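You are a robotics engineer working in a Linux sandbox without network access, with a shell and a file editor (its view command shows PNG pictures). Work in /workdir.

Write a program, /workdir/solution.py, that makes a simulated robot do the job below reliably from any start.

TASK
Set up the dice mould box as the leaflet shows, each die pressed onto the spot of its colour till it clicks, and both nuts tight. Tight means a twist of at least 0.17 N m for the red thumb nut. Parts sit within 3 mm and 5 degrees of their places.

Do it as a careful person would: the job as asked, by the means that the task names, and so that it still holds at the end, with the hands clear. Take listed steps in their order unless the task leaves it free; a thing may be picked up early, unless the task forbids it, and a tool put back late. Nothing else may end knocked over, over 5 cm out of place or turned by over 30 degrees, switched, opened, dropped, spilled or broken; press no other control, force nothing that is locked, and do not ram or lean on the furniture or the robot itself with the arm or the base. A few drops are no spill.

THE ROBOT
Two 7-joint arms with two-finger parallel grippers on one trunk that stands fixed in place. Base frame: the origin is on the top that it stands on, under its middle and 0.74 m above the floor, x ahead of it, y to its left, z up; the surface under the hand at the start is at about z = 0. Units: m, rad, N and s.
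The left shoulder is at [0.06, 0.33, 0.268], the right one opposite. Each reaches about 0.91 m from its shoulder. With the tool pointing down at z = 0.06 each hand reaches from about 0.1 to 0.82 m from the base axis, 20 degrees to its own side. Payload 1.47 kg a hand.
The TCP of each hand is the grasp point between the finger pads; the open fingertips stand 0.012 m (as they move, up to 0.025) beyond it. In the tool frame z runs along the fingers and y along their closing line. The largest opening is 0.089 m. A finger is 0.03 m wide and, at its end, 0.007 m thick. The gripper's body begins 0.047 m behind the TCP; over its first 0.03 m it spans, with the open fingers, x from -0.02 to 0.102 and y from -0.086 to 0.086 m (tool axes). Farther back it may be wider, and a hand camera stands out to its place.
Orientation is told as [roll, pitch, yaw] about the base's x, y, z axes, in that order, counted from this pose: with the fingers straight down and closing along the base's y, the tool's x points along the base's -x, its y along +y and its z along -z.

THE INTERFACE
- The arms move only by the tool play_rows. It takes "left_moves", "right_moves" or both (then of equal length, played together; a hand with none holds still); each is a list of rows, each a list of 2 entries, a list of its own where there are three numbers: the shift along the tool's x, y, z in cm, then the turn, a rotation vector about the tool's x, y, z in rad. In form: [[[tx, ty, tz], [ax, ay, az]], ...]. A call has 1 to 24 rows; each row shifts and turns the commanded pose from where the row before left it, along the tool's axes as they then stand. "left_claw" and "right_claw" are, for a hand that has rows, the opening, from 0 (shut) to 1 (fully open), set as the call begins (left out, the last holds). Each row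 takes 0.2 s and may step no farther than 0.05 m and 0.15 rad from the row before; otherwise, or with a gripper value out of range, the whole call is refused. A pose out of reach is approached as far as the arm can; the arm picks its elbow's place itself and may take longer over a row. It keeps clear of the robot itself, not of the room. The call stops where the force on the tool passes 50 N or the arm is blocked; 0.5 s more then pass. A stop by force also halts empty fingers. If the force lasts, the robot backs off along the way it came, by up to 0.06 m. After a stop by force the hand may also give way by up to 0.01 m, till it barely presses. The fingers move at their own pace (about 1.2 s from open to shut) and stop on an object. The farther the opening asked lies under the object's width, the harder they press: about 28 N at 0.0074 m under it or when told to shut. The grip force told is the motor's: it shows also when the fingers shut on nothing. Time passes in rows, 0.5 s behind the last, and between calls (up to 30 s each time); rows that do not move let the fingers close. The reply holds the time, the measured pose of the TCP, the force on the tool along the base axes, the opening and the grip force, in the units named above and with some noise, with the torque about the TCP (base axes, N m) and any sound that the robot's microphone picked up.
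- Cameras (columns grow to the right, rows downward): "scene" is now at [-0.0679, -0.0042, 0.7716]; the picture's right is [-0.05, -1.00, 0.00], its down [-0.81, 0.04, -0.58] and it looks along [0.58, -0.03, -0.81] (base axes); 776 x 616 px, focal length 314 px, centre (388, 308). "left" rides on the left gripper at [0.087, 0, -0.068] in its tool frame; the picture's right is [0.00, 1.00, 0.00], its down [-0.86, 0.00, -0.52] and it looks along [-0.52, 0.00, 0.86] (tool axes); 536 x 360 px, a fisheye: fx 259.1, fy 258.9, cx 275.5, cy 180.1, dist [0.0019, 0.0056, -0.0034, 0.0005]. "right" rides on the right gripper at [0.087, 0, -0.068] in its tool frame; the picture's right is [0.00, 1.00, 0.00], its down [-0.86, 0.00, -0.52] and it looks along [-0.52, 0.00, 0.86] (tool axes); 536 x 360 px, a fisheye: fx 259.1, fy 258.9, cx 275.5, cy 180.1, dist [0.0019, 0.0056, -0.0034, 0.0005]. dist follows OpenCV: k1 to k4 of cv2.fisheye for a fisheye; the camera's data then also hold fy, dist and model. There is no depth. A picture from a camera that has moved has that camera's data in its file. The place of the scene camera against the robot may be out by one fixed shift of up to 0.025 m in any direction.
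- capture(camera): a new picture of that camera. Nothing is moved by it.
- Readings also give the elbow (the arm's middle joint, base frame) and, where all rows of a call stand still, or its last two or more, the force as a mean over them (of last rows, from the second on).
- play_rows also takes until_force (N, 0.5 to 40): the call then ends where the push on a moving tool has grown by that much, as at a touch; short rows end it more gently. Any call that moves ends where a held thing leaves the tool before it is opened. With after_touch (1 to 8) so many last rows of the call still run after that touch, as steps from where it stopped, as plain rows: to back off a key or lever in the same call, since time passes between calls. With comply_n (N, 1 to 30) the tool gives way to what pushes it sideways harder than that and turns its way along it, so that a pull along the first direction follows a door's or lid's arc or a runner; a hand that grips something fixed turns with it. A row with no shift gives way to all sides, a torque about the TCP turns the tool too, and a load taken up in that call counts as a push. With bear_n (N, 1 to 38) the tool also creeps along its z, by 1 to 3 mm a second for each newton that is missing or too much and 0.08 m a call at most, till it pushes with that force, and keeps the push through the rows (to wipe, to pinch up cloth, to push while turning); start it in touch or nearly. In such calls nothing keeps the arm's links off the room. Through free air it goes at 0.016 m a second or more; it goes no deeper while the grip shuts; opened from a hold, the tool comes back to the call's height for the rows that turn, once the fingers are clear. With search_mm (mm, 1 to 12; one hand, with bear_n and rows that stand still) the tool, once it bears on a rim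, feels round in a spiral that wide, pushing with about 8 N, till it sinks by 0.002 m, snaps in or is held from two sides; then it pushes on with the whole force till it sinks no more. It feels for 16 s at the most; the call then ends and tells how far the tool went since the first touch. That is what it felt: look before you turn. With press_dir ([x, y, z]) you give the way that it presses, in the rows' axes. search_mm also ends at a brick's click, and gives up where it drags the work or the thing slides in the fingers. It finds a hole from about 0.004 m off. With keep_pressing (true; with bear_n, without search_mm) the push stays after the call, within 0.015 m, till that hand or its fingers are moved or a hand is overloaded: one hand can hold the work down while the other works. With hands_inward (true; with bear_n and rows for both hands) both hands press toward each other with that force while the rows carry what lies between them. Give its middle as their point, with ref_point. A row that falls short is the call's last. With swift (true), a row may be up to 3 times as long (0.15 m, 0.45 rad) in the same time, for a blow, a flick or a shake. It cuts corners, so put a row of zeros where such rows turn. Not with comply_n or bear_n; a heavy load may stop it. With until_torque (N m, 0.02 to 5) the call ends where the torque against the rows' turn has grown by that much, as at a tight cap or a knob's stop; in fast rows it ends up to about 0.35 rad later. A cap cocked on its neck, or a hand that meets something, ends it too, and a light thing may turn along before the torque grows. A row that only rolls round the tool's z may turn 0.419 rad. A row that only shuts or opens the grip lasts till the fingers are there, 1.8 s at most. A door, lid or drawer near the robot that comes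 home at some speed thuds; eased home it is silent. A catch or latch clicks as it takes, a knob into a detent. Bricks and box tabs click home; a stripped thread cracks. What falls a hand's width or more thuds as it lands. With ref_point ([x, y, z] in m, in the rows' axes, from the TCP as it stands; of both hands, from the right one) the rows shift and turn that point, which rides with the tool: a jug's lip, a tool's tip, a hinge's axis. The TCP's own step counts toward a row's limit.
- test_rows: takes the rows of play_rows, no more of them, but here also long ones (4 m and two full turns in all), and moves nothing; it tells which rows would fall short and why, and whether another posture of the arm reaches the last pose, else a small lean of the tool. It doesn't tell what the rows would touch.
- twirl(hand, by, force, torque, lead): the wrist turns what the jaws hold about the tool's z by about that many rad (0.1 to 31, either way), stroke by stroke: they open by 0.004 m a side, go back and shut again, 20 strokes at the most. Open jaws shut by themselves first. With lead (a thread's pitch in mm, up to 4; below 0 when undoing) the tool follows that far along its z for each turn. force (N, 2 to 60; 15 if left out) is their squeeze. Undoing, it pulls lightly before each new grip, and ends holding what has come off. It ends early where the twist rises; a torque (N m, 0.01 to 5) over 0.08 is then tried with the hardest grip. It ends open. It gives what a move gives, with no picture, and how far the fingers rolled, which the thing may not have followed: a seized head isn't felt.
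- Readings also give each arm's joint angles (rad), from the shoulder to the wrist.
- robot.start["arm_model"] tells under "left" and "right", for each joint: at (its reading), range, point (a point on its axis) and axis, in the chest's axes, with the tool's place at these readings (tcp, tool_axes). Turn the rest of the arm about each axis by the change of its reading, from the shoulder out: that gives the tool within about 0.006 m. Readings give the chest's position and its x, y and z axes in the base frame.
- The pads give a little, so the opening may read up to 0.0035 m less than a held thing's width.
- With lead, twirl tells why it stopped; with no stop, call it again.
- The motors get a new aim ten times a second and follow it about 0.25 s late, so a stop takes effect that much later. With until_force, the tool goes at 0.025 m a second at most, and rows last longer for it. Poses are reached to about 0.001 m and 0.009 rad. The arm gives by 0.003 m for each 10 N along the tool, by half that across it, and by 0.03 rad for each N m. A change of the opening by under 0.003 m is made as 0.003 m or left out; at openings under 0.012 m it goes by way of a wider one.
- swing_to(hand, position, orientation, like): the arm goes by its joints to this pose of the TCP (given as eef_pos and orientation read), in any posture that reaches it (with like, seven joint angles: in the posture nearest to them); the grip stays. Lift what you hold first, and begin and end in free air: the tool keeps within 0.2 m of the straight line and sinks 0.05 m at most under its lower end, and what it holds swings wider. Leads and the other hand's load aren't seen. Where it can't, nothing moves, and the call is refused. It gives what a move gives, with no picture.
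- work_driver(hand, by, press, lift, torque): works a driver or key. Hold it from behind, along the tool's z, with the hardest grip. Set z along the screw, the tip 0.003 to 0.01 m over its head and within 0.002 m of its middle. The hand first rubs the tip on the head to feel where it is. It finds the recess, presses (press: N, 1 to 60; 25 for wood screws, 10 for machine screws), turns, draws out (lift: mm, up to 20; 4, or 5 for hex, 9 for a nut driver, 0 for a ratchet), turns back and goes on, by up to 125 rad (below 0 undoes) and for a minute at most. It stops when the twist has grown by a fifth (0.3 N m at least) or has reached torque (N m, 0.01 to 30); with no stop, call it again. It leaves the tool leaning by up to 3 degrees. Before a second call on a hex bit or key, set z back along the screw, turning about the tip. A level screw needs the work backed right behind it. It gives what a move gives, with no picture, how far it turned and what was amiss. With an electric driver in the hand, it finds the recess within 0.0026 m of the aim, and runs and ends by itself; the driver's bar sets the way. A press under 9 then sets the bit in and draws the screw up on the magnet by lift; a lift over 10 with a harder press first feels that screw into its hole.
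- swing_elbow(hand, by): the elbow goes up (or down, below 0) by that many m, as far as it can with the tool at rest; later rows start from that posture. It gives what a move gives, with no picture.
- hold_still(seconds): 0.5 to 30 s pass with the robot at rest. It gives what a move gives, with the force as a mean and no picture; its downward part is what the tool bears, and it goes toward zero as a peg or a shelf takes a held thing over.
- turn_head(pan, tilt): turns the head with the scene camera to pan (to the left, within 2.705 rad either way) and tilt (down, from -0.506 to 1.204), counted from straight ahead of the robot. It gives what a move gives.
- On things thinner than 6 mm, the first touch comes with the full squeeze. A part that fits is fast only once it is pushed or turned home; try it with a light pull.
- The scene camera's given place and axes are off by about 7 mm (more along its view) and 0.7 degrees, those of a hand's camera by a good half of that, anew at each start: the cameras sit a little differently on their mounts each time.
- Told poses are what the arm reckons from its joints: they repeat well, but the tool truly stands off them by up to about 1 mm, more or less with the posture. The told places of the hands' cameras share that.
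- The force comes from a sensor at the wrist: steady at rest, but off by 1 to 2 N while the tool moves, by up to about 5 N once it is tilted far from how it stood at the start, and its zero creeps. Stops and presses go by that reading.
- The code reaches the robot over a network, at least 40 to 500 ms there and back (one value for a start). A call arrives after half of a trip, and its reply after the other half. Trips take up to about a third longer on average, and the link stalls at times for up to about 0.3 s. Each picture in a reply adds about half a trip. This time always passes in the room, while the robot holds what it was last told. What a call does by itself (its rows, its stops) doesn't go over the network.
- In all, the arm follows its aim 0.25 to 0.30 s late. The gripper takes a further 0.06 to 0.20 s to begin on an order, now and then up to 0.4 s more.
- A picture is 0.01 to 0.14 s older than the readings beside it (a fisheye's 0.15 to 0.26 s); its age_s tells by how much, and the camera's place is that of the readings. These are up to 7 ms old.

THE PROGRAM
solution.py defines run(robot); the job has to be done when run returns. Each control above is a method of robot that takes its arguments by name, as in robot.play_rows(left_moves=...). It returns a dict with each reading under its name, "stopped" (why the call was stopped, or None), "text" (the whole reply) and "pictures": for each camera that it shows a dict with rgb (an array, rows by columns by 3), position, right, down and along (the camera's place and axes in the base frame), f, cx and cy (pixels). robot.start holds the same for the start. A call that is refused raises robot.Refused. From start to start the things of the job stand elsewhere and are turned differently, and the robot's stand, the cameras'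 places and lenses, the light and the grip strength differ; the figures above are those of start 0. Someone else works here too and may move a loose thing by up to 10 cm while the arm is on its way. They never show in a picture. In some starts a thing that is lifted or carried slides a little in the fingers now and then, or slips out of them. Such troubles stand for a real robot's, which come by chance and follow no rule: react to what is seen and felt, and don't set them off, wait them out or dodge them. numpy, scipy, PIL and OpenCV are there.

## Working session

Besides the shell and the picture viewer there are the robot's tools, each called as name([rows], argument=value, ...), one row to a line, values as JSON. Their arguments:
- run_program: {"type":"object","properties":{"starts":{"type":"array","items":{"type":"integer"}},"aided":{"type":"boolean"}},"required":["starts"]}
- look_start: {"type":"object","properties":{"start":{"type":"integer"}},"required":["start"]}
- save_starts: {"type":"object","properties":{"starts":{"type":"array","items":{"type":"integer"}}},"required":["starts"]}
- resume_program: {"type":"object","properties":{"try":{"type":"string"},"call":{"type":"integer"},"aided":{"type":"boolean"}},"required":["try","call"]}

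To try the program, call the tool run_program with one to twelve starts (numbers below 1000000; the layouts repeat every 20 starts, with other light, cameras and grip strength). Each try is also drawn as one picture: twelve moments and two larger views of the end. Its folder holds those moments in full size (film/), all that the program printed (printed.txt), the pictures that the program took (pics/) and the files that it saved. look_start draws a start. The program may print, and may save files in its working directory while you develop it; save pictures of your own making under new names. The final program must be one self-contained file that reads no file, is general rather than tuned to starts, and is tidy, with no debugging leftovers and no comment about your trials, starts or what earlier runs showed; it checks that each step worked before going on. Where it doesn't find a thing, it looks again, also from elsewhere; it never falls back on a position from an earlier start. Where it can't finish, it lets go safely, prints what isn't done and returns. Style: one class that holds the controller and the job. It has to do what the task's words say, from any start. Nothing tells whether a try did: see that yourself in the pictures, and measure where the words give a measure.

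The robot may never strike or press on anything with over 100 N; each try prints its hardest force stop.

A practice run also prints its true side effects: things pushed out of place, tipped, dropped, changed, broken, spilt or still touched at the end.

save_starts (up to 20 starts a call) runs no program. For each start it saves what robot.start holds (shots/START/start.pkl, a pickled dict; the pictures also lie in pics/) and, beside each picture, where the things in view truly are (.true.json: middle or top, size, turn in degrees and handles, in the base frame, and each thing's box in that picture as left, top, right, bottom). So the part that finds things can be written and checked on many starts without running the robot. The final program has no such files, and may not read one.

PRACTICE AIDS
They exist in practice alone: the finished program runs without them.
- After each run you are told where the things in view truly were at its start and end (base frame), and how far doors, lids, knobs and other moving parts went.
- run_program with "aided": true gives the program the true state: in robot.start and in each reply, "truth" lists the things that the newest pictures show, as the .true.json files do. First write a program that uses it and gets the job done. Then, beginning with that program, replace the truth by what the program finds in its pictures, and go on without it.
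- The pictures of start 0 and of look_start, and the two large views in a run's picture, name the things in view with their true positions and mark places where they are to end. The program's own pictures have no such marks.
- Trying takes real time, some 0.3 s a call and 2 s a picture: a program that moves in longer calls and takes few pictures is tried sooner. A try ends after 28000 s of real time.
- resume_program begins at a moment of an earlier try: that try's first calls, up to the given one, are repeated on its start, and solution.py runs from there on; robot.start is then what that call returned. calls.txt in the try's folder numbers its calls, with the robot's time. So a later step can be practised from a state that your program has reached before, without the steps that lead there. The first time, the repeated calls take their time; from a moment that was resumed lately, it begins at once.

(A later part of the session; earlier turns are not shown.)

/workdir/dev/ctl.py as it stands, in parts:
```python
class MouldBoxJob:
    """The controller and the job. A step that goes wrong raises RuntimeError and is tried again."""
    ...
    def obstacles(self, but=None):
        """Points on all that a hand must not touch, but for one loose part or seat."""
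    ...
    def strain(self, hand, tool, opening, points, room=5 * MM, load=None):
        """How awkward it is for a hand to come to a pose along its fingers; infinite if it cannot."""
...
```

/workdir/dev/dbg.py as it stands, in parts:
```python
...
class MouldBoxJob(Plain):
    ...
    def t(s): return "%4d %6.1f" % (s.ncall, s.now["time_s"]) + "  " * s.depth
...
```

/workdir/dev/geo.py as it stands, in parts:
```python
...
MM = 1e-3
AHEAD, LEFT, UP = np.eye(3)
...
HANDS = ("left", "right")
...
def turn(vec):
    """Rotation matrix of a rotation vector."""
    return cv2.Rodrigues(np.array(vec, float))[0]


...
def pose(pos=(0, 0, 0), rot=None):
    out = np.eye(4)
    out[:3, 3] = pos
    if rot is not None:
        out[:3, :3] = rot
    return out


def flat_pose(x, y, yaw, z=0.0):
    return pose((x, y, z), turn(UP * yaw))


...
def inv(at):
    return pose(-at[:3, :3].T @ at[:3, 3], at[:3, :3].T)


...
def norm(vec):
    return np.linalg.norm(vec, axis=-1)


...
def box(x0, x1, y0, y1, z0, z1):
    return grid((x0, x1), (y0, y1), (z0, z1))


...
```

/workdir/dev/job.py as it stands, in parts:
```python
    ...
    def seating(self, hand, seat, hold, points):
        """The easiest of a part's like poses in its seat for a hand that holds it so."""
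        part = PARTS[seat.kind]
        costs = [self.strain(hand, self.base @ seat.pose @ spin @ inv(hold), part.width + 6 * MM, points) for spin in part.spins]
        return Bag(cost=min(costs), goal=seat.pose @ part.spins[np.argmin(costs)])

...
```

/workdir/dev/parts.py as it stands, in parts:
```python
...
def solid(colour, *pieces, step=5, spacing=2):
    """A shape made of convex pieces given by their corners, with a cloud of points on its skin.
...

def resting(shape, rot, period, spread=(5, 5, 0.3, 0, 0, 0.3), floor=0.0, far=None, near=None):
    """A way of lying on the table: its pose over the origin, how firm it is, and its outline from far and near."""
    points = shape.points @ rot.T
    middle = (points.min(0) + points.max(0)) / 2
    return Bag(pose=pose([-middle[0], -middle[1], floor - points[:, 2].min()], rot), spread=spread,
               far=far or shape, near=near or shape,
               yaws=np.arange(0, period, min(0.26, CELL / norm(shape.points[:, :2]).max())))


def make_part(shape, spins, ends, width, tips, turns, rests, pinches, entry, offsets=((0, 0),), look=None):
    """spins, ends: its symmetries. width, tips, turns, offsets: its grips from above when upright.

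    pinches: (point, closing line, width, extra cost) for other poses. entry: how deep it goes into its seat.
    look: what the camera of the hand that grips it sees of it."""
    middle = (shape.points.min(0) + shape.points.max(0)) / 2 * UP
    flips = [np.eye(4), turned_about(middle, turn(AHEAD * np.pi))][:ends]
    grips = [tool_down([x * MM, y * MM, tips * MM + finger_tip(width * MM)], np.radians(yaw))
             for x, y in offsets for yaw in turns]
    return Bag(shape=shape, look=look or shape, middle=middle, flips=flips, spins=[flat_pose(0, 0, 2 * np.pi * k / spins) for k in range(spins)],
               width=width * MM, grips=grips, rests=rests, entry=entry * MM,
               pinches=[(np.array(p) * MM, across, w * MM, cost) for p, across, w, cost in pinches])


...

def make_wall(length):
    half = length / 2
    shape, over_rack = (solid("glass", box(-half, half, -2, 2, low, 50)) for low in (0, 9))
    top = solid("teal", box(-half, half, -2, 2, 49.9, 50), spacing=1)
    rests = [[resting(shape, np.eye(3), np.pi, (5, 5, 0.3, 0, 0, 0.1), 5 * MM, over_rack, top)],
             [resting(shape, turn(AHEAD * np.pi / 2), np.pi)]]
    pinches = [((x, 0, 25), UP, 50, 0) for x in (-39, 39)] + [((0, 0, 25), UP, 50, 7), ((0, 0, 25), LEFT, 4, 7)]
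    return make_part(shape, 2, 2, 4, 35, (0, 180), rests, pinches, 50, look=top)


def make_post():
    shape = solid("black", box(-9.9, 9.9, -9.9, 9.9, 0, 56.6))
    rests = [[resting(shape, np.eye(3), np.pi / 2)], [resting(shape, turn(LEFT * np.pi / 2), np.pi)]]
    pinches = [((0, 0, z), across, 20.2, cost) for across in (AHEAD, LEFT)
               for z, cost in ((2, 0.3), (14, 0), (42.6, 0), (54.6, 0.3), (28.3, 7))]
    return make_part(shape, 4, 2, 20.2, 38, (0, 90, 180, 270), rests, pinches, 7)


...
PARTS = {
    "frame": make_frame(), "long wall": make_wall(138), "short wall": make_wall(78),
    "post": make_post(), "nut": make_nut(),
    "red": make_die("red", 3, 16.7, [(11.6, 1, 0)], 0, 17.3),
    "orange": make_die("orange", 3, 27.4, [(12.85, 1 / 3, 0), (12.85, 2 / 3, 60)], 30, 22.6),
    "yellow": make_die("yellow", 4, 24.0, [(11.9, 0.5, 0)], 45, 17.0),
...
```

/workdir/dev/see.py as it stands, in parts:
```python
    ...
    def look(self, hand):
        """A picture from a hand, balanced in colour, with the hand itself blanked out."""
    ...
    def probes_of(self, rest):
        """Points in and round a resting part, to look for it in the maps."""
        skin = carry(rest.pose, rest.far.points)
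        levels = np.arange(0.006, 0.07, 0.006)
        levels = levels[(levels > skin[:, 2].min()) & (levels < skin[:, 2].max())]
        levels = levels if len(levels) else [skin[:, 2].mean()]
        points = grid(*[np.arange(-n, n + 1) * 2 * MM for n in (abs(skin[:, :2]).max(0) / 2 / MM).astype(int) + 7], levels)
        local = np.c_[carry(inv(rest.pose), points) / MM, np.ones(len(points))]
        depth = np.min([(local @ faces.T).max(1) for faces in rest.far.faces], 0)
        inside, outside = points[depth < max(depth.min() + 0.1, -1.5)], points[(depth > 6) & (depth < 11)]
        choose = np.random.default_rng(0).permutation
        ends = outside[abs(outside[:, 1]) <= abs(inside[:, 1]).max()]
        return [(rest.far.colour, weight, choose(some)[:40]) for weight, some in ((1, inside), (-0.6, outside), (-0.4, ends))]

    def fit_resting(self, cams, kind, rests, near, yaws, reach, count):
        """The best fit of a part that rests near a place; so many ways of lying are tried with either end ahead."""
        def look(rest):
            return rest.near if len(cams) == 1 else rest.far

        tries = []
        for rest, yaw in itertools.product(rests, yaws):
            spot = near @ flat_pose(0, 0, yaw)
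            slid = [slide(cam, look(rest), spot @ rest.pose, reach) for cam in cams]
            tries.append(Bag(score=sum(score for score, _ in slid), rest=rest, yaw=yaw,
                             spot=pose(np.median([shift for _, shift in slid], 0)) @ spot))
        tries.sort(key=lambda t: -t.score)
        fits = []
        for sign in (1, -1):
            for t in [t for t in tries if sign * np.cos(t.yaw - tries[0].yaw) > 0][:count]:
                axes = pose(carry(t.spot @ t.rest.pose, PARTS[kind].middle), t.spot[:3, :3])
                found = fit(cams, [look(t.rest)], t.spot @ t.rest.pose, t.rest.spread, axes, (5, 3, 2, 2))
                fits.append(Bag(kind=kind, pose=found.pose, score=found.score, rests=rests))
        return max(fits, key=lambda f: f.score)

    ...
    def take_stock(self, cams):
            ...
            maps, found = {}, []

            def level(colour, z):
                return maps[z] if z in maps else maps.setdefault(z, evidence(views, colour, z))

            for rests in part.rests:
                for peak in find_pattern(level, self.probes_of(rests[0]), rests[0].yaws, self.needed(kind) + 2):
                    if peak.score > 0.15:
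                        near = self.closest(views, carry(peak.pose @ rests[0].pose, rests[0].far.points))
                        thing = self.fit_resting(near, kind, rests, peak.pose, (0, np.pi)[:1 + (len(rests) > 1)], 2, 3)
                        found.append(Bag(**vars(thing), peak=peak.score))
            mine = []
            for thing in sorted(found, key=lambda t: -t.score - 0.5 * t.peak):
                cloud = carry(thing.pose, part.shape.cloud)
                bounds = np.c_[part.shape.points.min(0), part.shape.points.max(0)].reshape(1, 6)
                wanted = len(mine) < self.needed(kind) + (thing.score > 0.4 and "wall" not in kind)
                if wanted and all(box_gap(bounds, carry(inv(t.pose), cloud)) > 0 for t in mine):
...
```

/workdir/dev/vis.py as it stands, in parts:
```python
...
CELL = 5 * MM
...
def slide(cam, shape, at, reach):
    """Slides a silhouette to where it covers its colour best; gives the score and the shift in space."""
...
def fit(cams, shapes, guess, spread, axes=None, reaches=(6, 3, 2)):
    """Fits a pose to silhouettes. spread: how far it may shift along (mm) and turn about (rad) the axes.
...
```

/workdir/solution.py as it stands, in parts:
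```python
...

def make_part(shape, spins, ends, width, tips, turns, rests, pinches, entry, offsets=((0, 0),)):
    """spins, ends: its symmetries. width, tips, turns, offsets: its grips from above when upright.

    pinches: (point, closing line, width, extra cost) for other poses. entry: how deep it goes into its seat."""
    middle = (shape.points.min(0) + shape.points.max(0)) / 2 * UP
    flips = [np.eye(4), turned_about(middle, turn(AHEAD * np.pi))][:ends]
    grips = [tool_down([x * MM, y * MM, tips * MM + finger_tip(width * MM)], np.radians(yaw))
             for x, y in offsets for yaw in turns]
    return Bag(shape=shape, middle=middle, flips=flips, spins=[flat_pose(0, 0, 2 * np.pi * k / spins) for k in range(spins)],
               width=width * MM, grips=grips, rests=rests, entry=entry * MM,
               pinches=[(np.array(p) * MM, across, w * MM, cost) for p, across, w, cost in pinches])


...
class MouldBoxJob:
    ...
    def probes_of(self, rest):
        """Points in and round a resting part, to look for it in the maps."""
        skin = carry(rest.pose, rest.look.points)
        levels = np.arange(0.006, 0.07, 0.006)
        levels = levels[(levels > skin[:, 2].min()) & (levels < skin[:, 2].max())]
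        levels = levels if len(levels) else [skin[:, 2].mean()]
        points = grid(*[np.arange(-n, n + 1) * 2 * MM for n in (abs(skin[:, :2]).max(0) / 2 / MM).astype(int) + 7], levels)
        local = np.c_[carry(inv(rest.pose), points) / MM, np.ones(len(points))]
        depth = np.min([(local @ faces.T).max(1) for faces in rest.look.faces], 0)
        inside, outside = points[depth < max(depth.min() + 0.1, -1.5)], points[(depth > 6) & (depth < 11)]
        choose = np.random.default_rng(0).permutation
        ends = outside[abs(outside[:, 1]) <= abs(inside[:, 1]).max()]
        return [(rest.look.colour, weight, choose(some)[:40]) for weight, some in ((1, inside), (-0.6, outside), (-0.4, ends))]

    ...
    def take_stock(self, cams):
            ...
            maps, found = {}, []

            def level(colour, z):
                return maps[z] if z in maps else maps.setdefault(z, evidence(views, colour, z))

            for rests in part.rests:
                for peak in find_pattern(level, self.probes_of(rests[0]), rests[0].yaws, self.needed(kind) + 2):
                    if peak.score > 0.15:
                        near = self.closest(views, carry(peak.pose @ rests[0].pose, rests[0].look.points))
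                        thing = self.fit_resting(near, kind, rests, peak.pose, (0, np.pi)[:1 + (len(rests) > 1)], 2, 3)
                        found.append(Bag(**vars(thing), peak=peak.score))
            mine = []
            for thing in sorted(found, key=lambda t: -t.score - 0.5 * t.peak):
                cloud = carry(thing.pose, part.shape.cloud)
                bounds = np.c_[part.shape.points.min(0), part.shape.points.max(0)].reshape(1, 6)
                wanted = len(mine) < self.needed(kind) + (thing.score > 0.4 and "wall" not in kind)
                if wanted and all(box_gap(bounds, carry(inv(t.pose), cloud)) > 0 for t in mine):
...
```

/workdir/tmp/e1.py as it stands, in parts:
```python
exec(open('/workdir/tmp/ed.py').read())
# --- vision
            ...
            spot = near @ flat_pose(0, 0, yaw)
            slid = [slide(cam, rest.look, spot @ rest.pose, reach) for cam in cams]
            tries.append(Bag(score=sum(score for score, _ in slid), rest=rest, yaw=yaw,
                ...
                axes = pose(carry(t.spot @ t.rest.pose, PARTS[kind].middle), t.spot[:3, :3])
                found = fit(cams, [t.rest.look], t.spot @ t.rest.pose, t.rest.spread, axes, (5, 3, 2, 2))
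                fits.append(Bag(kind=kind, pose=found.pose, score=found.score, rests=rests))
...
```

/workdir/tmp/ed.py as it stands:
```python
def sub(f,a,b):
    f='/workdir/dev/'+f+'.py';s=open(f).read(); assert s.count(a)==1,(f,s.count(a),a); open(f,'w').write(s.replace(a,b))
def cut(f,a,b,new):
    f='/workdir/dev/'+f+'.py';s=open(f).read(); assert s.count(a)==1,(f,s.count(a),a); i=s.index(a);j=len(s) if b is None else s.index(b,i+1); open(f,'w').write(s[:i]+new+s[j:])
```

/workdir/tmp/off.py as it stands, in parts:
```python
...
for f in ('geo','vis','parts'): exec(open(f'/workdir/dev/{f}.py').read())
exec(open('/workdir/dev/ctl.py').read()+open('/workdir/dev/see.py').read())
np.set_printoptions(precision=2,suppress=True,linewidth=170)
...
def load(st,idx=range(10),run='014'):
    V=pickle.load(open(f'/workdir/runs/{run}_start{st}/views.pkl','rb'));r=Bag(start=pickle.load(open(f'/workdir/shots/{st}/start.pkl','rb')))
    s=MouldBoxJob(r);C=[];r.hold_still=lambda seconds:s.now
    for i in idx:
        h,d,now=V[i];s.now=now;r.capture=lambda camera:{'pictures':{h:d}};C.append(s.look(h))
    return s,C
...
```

```bash
cd /workdir; export OMP_NUM_THREADS=1 OPENBLAS_NUM_THREADS=1; python - <<'E'
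exec(open('/workdir/tmp/ed.py').read())
cut('parts','def make_wall(length):','def make_post','''def make_wall(length):
    shape, over_rack = (solid("glass", box(-length / 2, length / 2, -2, 2, low, 50)) for low in (0, 9))
    rests = [[resting(shape, np.eye(3), np.pi, (5, 5, 0.5, 0, 0, 0.1), 5 * MM, over_rack)],
             [resting(shape, turn(AHEAD * np.pi / 2), np.pi)]]
    pinches = [((x, 0, 25), UP, 50, 0) for x in (-39, 39)] + [((0, 0, 25), UP, 50, 7), ((0, 0, 25), LEFT, 4, 7)]
    return make_part(shape, 2, 2, 4, 35, (0, 180), rests, pinches, 50)


''')
sub('parts','return Bag(shape=shape, look=look or shape, middle=middle,','return Bag(shape=shape, middle=middle,')
sub('parts','entry, offsets=((0, 0),), look=None):','entry, offsets=((0, 0),)):')
sub('parts','entry: how deep it goes into its seat.\n    look: what the camera of the hand that grips it sees of it."""','entry: how deep it goes into its seat."""')
cut('parts','def resting(','def make_part','''def resting(shape, rot, period, spread=(5, 5, 0.3, 0, 0, 0.3), floor=0.0, look=None):
    """A way of lying on the table: its pose over the origin, how firm it is and the outline to look for."""
    points = shape.points @ rot.T
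    middle = (points.min(0) + points.max(0)) / 2
    return Bag(pose=pose([-middle[0], -middle[1], floor - points[:, 2].min()], rot), look=look or shape, spread=spread,
               yaws=np.arange(0, period, min(0.26, CELL / norm(shape.points[:, :2]).max())))


''')
s=open('/workdir/dev/see.py').read()
s=s.replace('rest.far.','rest.look.').replace('rests[0].far.','rests[0].look.')
open('/workdir/dev/see.py','w').write(s)
sub('see','slide(cam, look(rest), spot @ rest.pose, reach)','slide(cam, rest.look, spot @ rest.pose, reach)')
sub('see','fit(cams, [look(t.rest)], t.spot','fit(cams, [t.rest.look], t.spot')
sub('see','''        def look(rest):
            return rest.near if len(cams) == 1 else rest.far

''','')
E
cat tmp/mock.py; cat > tmp/y4.py <<'E'
exec(open('/workdir/tmp/ld.py').read())
for s in range(20):
    T=[]
    for f in glob.glob(f'/workdir/shots/{s}/**/*.true.json',recursive=True):
        d=json.load(open(f)); T+=d if isinstance(d,list) else d.get('things',d)
    j=MouldBoxJob(Bag(start=pickle.load(open(f'/workdir/shots/{s}/start.pkl','rb'))))
    b=[t for t in T if 'base' in t['name']][0]; j.base=flat_pose(*b['centre'][:2],np.radians(b['yaw']))
    pts=j.obstacles(); out=[]
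    for seat in j.steps[3]+j.steps[4]+j.steps[5]:
        out.append('/'.join('%.1f'%min(j.seating(h,seat,inv(g),pts).cost for g in PARTS[seat.kind].grips) for h in HANDS))
    W={tuple(np.round(t['centre'][:2],2)):t for t in T if 'wall' in t['name']}
    w=['/'.join('%.1f'%min(j.strain(h,flat_pose(*t['centre'][:2],np.radians(t['yaw']),0.005)@g,0.02,pts) for g in PARTS['long wall'].grips) for h in HANDS) for t in W.values()]
    print(s,b['centre'][:2],b['yaw'],out,'rack',w)
E
python tmp/y4.py
```

```text
import sys,os,pickle
exec(open('/workdir/tmp/off.py').read())
exec(''.join(open(f'/workdir/dev/{f}.py').read() for f in ('ctl','see','job')))
RGB=dict(red=(.75,.1,.1),orange=(.9,.4,.08),yellow=(.9,.75,.1),green=(.15,.6,.2),teal=(.1,.6,.62),blue=(.12,.3,.8),purple=(.45,.2,.7),pink=(.9,.5,.7),white=(.82,.82,.82),black=(.08,.08,.08),glass=(.4,.58,.63))
class Mock:
    class Refused(Exception): pass
    def __init__(m,st,seed,drop):
        f=f'/workdir/tmp/world{st}.pkl'
        if not os.path.exists(f):
            s,C=load(st);s.find_leaflet(C);s.find_base(C);s.find_rack(C);s.take_stock(C)
            pickle.dump((s.leaflet,s.base,s.rack,[(t.kind,t.pose) for t in s.loose],s.free_table),open(f,'wb'))
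        m.leaflet,m.base,m.rack,L,m.free=pickle.load(open(f,'rb'));m.things=[Bag(kind=k,pose=p,by={},snapped=False,turned=0) for k,p in L]
        [t.pose.__setitem__((2,3),t.pose[2,3]-carry(t.pose,PARTS[t.kind].shape.points)[:,2].min()+.005*('wall' in t.kind)) for t in m.things]
        m.start=pickle.load(open(f'/workdir/shots/{st}/start.pkl','rb'));m.k=MouldBoxJob(m);m.rng=np.random.default_rng(seed);m.drop=drop
        m.cmd={h:m.k.tool(h) for h in HANDS};m.at=dict(m.cmd);m.w={h:.089 for h in HANDS};m.q={h:m.k.joints(h) for h in HANDS};m.t=0;m.F={h:0 for h in HANDS}
        m.lens=m.start['pictures']['left'];m.mount=inv(m.cmd['left'])@pose(m.lens['position'],np.array([m.lens[k] for k in('right','down','along')]).T)
        m.eye={h:pose(m.rng.normal(0,.002,3),turn(m.rng.normal(0,.004,3))) for h in HANDS}
    def reply(m,stop=None,**k):
        r=dict(time_s=m.t,stopped=stop,**k)
        for h in HANDS:
            q=m.k.posture(h,m.at[h]);m.q[h]=m.q[h] if q is None else q
            r.update({h+'_eef_pos':m.at[h][:3,3],h+'_orientation':Rotation.from_matrix(m.at[h][:3,:3]@DOWN).as_euler('xyz'),h+'_joint angles':m.q[h],h+'_grip_width':m.w[h],h+'_wrist_force':[0,0,m.F[h]]})
        return r
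    def held(m,h): return next((t for t in m.things if h in t.by),None)
    def place(m,h):
        T=m.cmd[h];t=m.held(h);pen=0;heard={}
        if t:
            P=T@t.by[h];part=PARTS[t.kind];low=carry(P,part.shape.points)[:,2].min();l=carry(inv(m.base),carry(P,part.middle));floor=.005 if 'wall' in t.kind and norm(P[:2,3]-m.rack[:2,3])<.12 else 0
            for s in m.k.seats:
                if s.kind==t.kind and norm(l[:2]-s.pose[:2,3])<.02: floor=s.pose[2,3]+(0 if norm(l[:2]-s.pose[:2,3])<.002 else part.entry)
            pen=max(floor-low,0) if len(t.by)==1 else 0
        else:
            for o in m.things:
                c=carry(inv(T),carry(o.pose,PARTS[o.kind].shape.cloud));tip=finger_tip(m.w[h])
                u=(abs(c[:,0])<.015)&(abs(c[:,1])>m.w[h]/2-1e-4)&(abs(c[:,1])<m.w[h]/2+.007)&(c[:,2]<tip)&(c[:,2]>tip-.03)
                if u.any() and tip-c[u,2].min()>pen: pen=tip-c[u,2].min();t=o
        m.F[h]=pen*3300;m.at[h]=raised(T,pen)
        if t and h in t.by: t.pose=m.at[h]@t.by[h]
        if t and t.kind in SPOTS and m.F[h]>m.snap and not t.snapped and abs(t.pose[2,3]-.0141)<.002: t.snapped=True;m.heard={'heard':'snap'}
    def claw(m,h,w):
        t=m.held(h)
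        if t and w>m.w[h]:
            del t.by[h]
            if not t.by and t.kind=='nut' and abs(t.pose[2,2])<.95: t.pose=flat_pose(*t.pose[:2,3],0)
            if not t.by and 'wall' in t.kind and abs(t.pose[2,2])<.95: t.pose=flat_pose(*t.pose[:2,3],heading(t.pose[:3,0]))@PARTS[t.kind].rests[1][0].pose
        elif t: return
        elif w<m.w[h]:
            for o in m.things:
                c=carry(inv(m.at[h]),carry(o.pose,PARTS[o.kind].shape.cloud));u=(abs(c[:,0])<.015)&(abs(c[:,1])<m.w[h]/2)&(c[:,2]<finger_tip(np.ptp(c[:,1]).clip(0,.05)))&(c[:,2]>-.017)
                if u.any() and np.ptp(c[u,1])>w:
                    H=inv(m.at[h])@o.pose;w=np.ptp(c[u,1])
                    if 'wall' in o.kind or o.kind in('post','frame'):
                        a=H[:3,abs(H[1,:3]).argmax()];a=a*np.sign(a[1]);H=turned_about(UP*.017,turn(np.cross(a,LEFT)))@H;c=carry(H,PARTS[o.kind].shape.cloud);w=np.ptp(c[u,1]);w=.004 if w<.005 else w
                    o.by[h]=pose([0,-(H[1,3] if w<.005 else (c[u,1].max()+c[u,1].min())/2),0])@H;o.n=m.rng.integers(8,20) if m.rng.random()<m.drop else 1e9;break
        m.w[h]=w
    def play_rows(m,until_force=None,bear_n=None,search_mm=None,**k):
        h='left' if 'left_moves' in k else 'right';m.heard={};m.t+=.7;F0=m.F[h];assert 1<=len(k[h+'_moves'])<=24
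        if h+'_claw' in k: m.claw(h,k[h+'_claw']*.089);m.t+=.3
        for sh,ro in k[h+'_moves']:
            if norm(sh)>5 or norm(ro)>.15: raise m.Refused('step %.1f %.2f'%(norm(sh),norm(ro)))
            m.cmd[h]=m.cmd[h]@pose(np.array(sh)/100,turn(ro));m.place(h);m.t+=.2;t=m.held(h)
            if t and len(t.by)==1 and norm(sh)>1:
                t.n-=1
                if t.n<0:
                    del t.by[h];m.w[h]=0;rs=PARTS[t.kind].rests;rs=rs[0 if t.kind in SPOTS or t.kind=='frame' else 1]
                    p=np.argwhere(m.free>.07 if 'wall' in t.kind or t.kind=='frame' else m.free>.035);p=np.c_[MAP_X[p[:,0]],MAP_Y[p[:,1]]];p=p[(p[:,0]>.25)];p=p[norm(p-t.pose[:2,3]+m.rng.normal(0,.03,2)).argmin()]
                    t.pose=flat_pose(*p,m.rng.uniform(0,7))@rs[0].pose;return m.reply(f'stopped ({h} hand): the held thing left the tool')
            if until_force and m.F[h]-F0>until_force: m.cmd[h]=m.at[h];m.place(h);return m.reply('changed by as much as was asked',**m.heard)
            if m.F[h]>50: m.cmd[h]=m.at[h];m.place(h);return m.reply('force')
        return m.reply(**m.heard)
    def hold_still(m,seconds): m.t+=seconds; return m.reply()
    def swing_to(m,hand,position,orientation,like):
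        m.cmd[hand]=pose(position,Rotation.from_euler('xyz',orientation).as_matrix()@DOWN);m.place(hand);m.t+=3;return m.reply()
    def twirl(m,hand,by,force,torque,lead):
        t=min((t for t in m.things if t.kind=='nut'),key=lambda t:norm(t.pose[:3,3]-m.at[hand][:3,3]));a=min(by,37-t.turned);t.turned+=a;m.t+=4*a+3
        t.pose=raised(t.pose,-a/6283);m.cmd[hand]=raised(m.cmd[hand],-a/6283);m.w[hand]=.038;m.place(hand)
        return m.reply('rose to the torque asked for' if a<by else None,**{'fingers rolled':a})
    def capture(m,camera):
        L=m.lens;told=m.at[camera]@m.mount;cam=Bag(pose=told@m.eye[camera],dist=np.array(L['dist']),focal=2*np.array([L['f'],L['fy']]),centre=2*np.array([L['cx'],L['cy']])+.5)
        im=np.zeros((720,1072,3),np.float32)+np.float32([.62,.55,.41])
        def draw(sh,T,c=None):
            px=project(cam,carry(T,sh.cloud))
            for p in sh.patches:
                if (carry(inv(cam.pose)@T,sh.cloud[p])[:,2]>0).any(): cv2.fillConvexPoly(im,cv2.convexHull(np.round(px[p]*8).astype(np.int32)),RGB[c or sh.colour],shift=3)
        draw(LEAFLET,m.leaflet)
        for y in range(-170,170,60): draw(Bag(cloud=grid((25,65),(y,y+45),(0,))[:,:2]@SHEET*MM,patches=[np.arange(4)]),m.leaflet,'teal')
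        draw(RACK,m.rack);draw(PLATE,m.base)
        for s in SPOT_SHAPES.values(): draw(s,m.base)
        for t in sorted(m.things,key=lambda t:-norm(carry(t.pose,PARTS[t.kind].middle)-cam.pose[:3,3])):
            inrack='wall' in t.kind and abs(t.pose[2,3]-.005)<.003 and t.pose[2,2]>.9
            draw(PARTS[t.kind].rests[0][0].look if inrack else PARTS[t.kind].shape,t.pose)
        im=cv2.resize(im,(536,360),interpolation=cv2.INTER_AREA)
        return {'pictures':{camera:{**L,'rgb':(im*255).astype('uint8'),'position':told[:3,3],'right':told[:3,0],'down':told[:3,1],'along':told[:3,2]}}}
st=int(sys.argv[1]);drop=float(sys.argv[2]) if len(sys.argv)>2 else 0;seed=int(sys.argv[3]) if len(sys.argv)>3 else 0
m=Mock(st,seed,drop);m.snap=12 if st%2 else 30
os.makedirs(f'/workdir/tmp/mock{st}',exist_ok=True);os.chdir(f'/workdir/tmp/mock{st}')
exec(open('/workdir/dev/dbg.py').read());SAVE=False;JOINT_GIVE=0;TOOL_GIVE=1/3300
print('== start',st);run(m)
0 [0.526, 0.01] -150.0 ['0.2/0.0', '0.2/0.0', '1.1/1.4', '1.2/1.4', '0.2/0.0'] rack ['0.3/0.1', '0.3/inf', '0.3/inf', '0.3/inf']
1 [0.456, -0.003] 47.0 ['0.3/0.0', '0.3/0.0', '1.1/1.4', '1.1/1.4', '0.3/0.0'] rack ['0.3/0.1', '0.3/inf', '0.3/inf', '0.3/inf']
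2 [0.496, -0.063] 91.0 ['0.2/0.2', '0.2/0.2', '1.2/1.2', '1.2/1.2', '0.2/0.2'] rack ['0.2/0.1', '0.3/0.1', '0.3/inf', '0.3/inf']
3 [0.486, -0.077] 85.0 ['0.2/0.2', '0.2/0.2', '1.2/1.2', '1.2/1.2', '0.2/0.2'] rack ['0.2/0.1', '0.2/0.1', '0.3/inf', '0.3/inf']
4 [0.443, -0.1] -166.0 ['0.2/0.0', '0.2/0.1', '1.1/1.3', '1.2/1.3', '0.2/0.0'] rack ['0.2/0.2', '0.2/inf', '0.3/inf', '0.3/inf']
5 [0.528, -0.033] -15.0 ['0.1/0.2', '0.1/0.2', '1.3/1.2', '1.3/1.2', '0.1/0.2'] rack ['0.3/0.1', '0.3/inf', '0.3/inf', '0.3/inf']
6 [0.499, -0.043] 90.0 ['0.2/0.2', '0.2/0.2', '1.2/1.2', '1.2/1.2', '0.2/0.2'] rack ['0.3/0.1', '0.3/0.2', '0.3/inf', '0.3/inf']
7 [0.48, 0.001] 95.0 ['0.2/0.2', '0.2/0.2', '1.2/1.2', '1.2/1.2', '0.2/0.2'] rack ['0.3/0.1', '0.3/inf', '0.3/inf', '0.3/inf']
8 [0.438, 0.021] 176.0 ['0.1/0.2', '0.1/0.2', '1.2/1.2', '1.3/1.2', '0.1/0.2'] rack ['0.2/inf', '0.3/inf', '0.3/inf', '0.3/inf']
9 [0.575, -0.031] 87.0 ['0.2/0.2', '0.2/0.2', '1.2/1.2', '1.2/1.2', '0.2/0.2'] rack ['0.3/0.1', '0.3/inf', '0.3/inf', '0.3/inf']
10 [0.513, -0.025] 86.0 ['0.2/0.2', '0.2/0.2', '1.2/1.2', '1.2/1.2', '0.2/0.2'] rack ['0.3/0.1', '0.3/inf', '0.3/inf', '0.3/inf']
11 [0.552, -0.134] -35.0 ['0.0/0.2', '0.0/0.2', 'inf/1.2', '1.4/1.2', '0.0/0.2'] rack ['0.2/0.1', '0.2/0.2', '0.3/inf', '0.3/inf']
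12 [0.436, 0.062] 1.0 ['0.1/0.2', '0.1/0.1', '1.3/1.2', '1.2/1.2', '0.1/0.1'] rack ['0.2/0.2', '0.2/inf', '0.3/inf', '0.3/inf']
13 [0.535, 0.073] 88.0 ['0.2/0.2', '0.2/0.2', '1.1/1.2', '1.2/1.2', '0.2/0.2'] rack ['0.3/inf', '0.3/inf', '0.2/inf', '0.2/inf']
14 [0.495, 0.087] -120.0 ['0.3/0.1', '0.3/0.0', '1.1/1.3', '1.1/1.3', '0.3/0.0'] rack ['0.3/inf', '0.3/inf', '0.2/inf', '0.2/inf']
15 [0.5, 0.0] 90.0 ['0.2/0.2', '0.2/0.2', '1.2/1.2', '1.2/1.2', '0.2/0.2'] rack ['0.3/0.1', '0.3/inf', '0.3/inf', '0.3/inf']
16 [0.529, -0.044] -7.0 ['0.1/0.1', '0.1/0.1', '1.3/1.3', '1.3/1.2', '0.1/0.1'] rack ['0.3/0.1', '0.3/0.1', '0.3/inf', '0.3/inf']
17 [0.497, 0.005] 79.0 ['0.2/0.1', '0.2/0.2', '1.1/1.3', '1.2/1.2', '0.2/0.1'] rack ['0.2/inf', '0.3/inf', '0.3/inf', '0.3/inf']
18 [0.479, 0.205] 157.0 ['0.0/0.3', '0.0/inf', '1.4/1.1', '1.4/1.1', '0.0/0.3'] rack ['0.1/inf', '0.1/inf', '0.1/inf', '0.1/inf']
19 [0.531, -0.145] -178.0 ['0.2/0.1', '0.2/0.1', '1.2/1.3', 'inf/1.3', '0.2/0.0'] rack ['0.3/0.0', '0.3/0.1', '0.3/0.1', '0.3/inf']
```

```bash
cd /workdir; python - <<'E'
import cv2,glob,numpy as np
L=[]
for s in (11,19,18,13,4,8):
    f=sorted(glob.glob(f'shots/{s}/pics/*scene.png'))[0]; im=cv2.resize(cv2.imread(f),None,fx=.7,fy=.7,interpolation=cv2.INTER_AREA); cv2.putText(im,str(s),(5,25),0,.8,(0,0,255),2); L.append(im)
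cv2.imwrite('tmp/a.png',np.vstack([np.hstack(L[:3]),np.hstack(L[3:])]))
E
```

```text
(no output)
```

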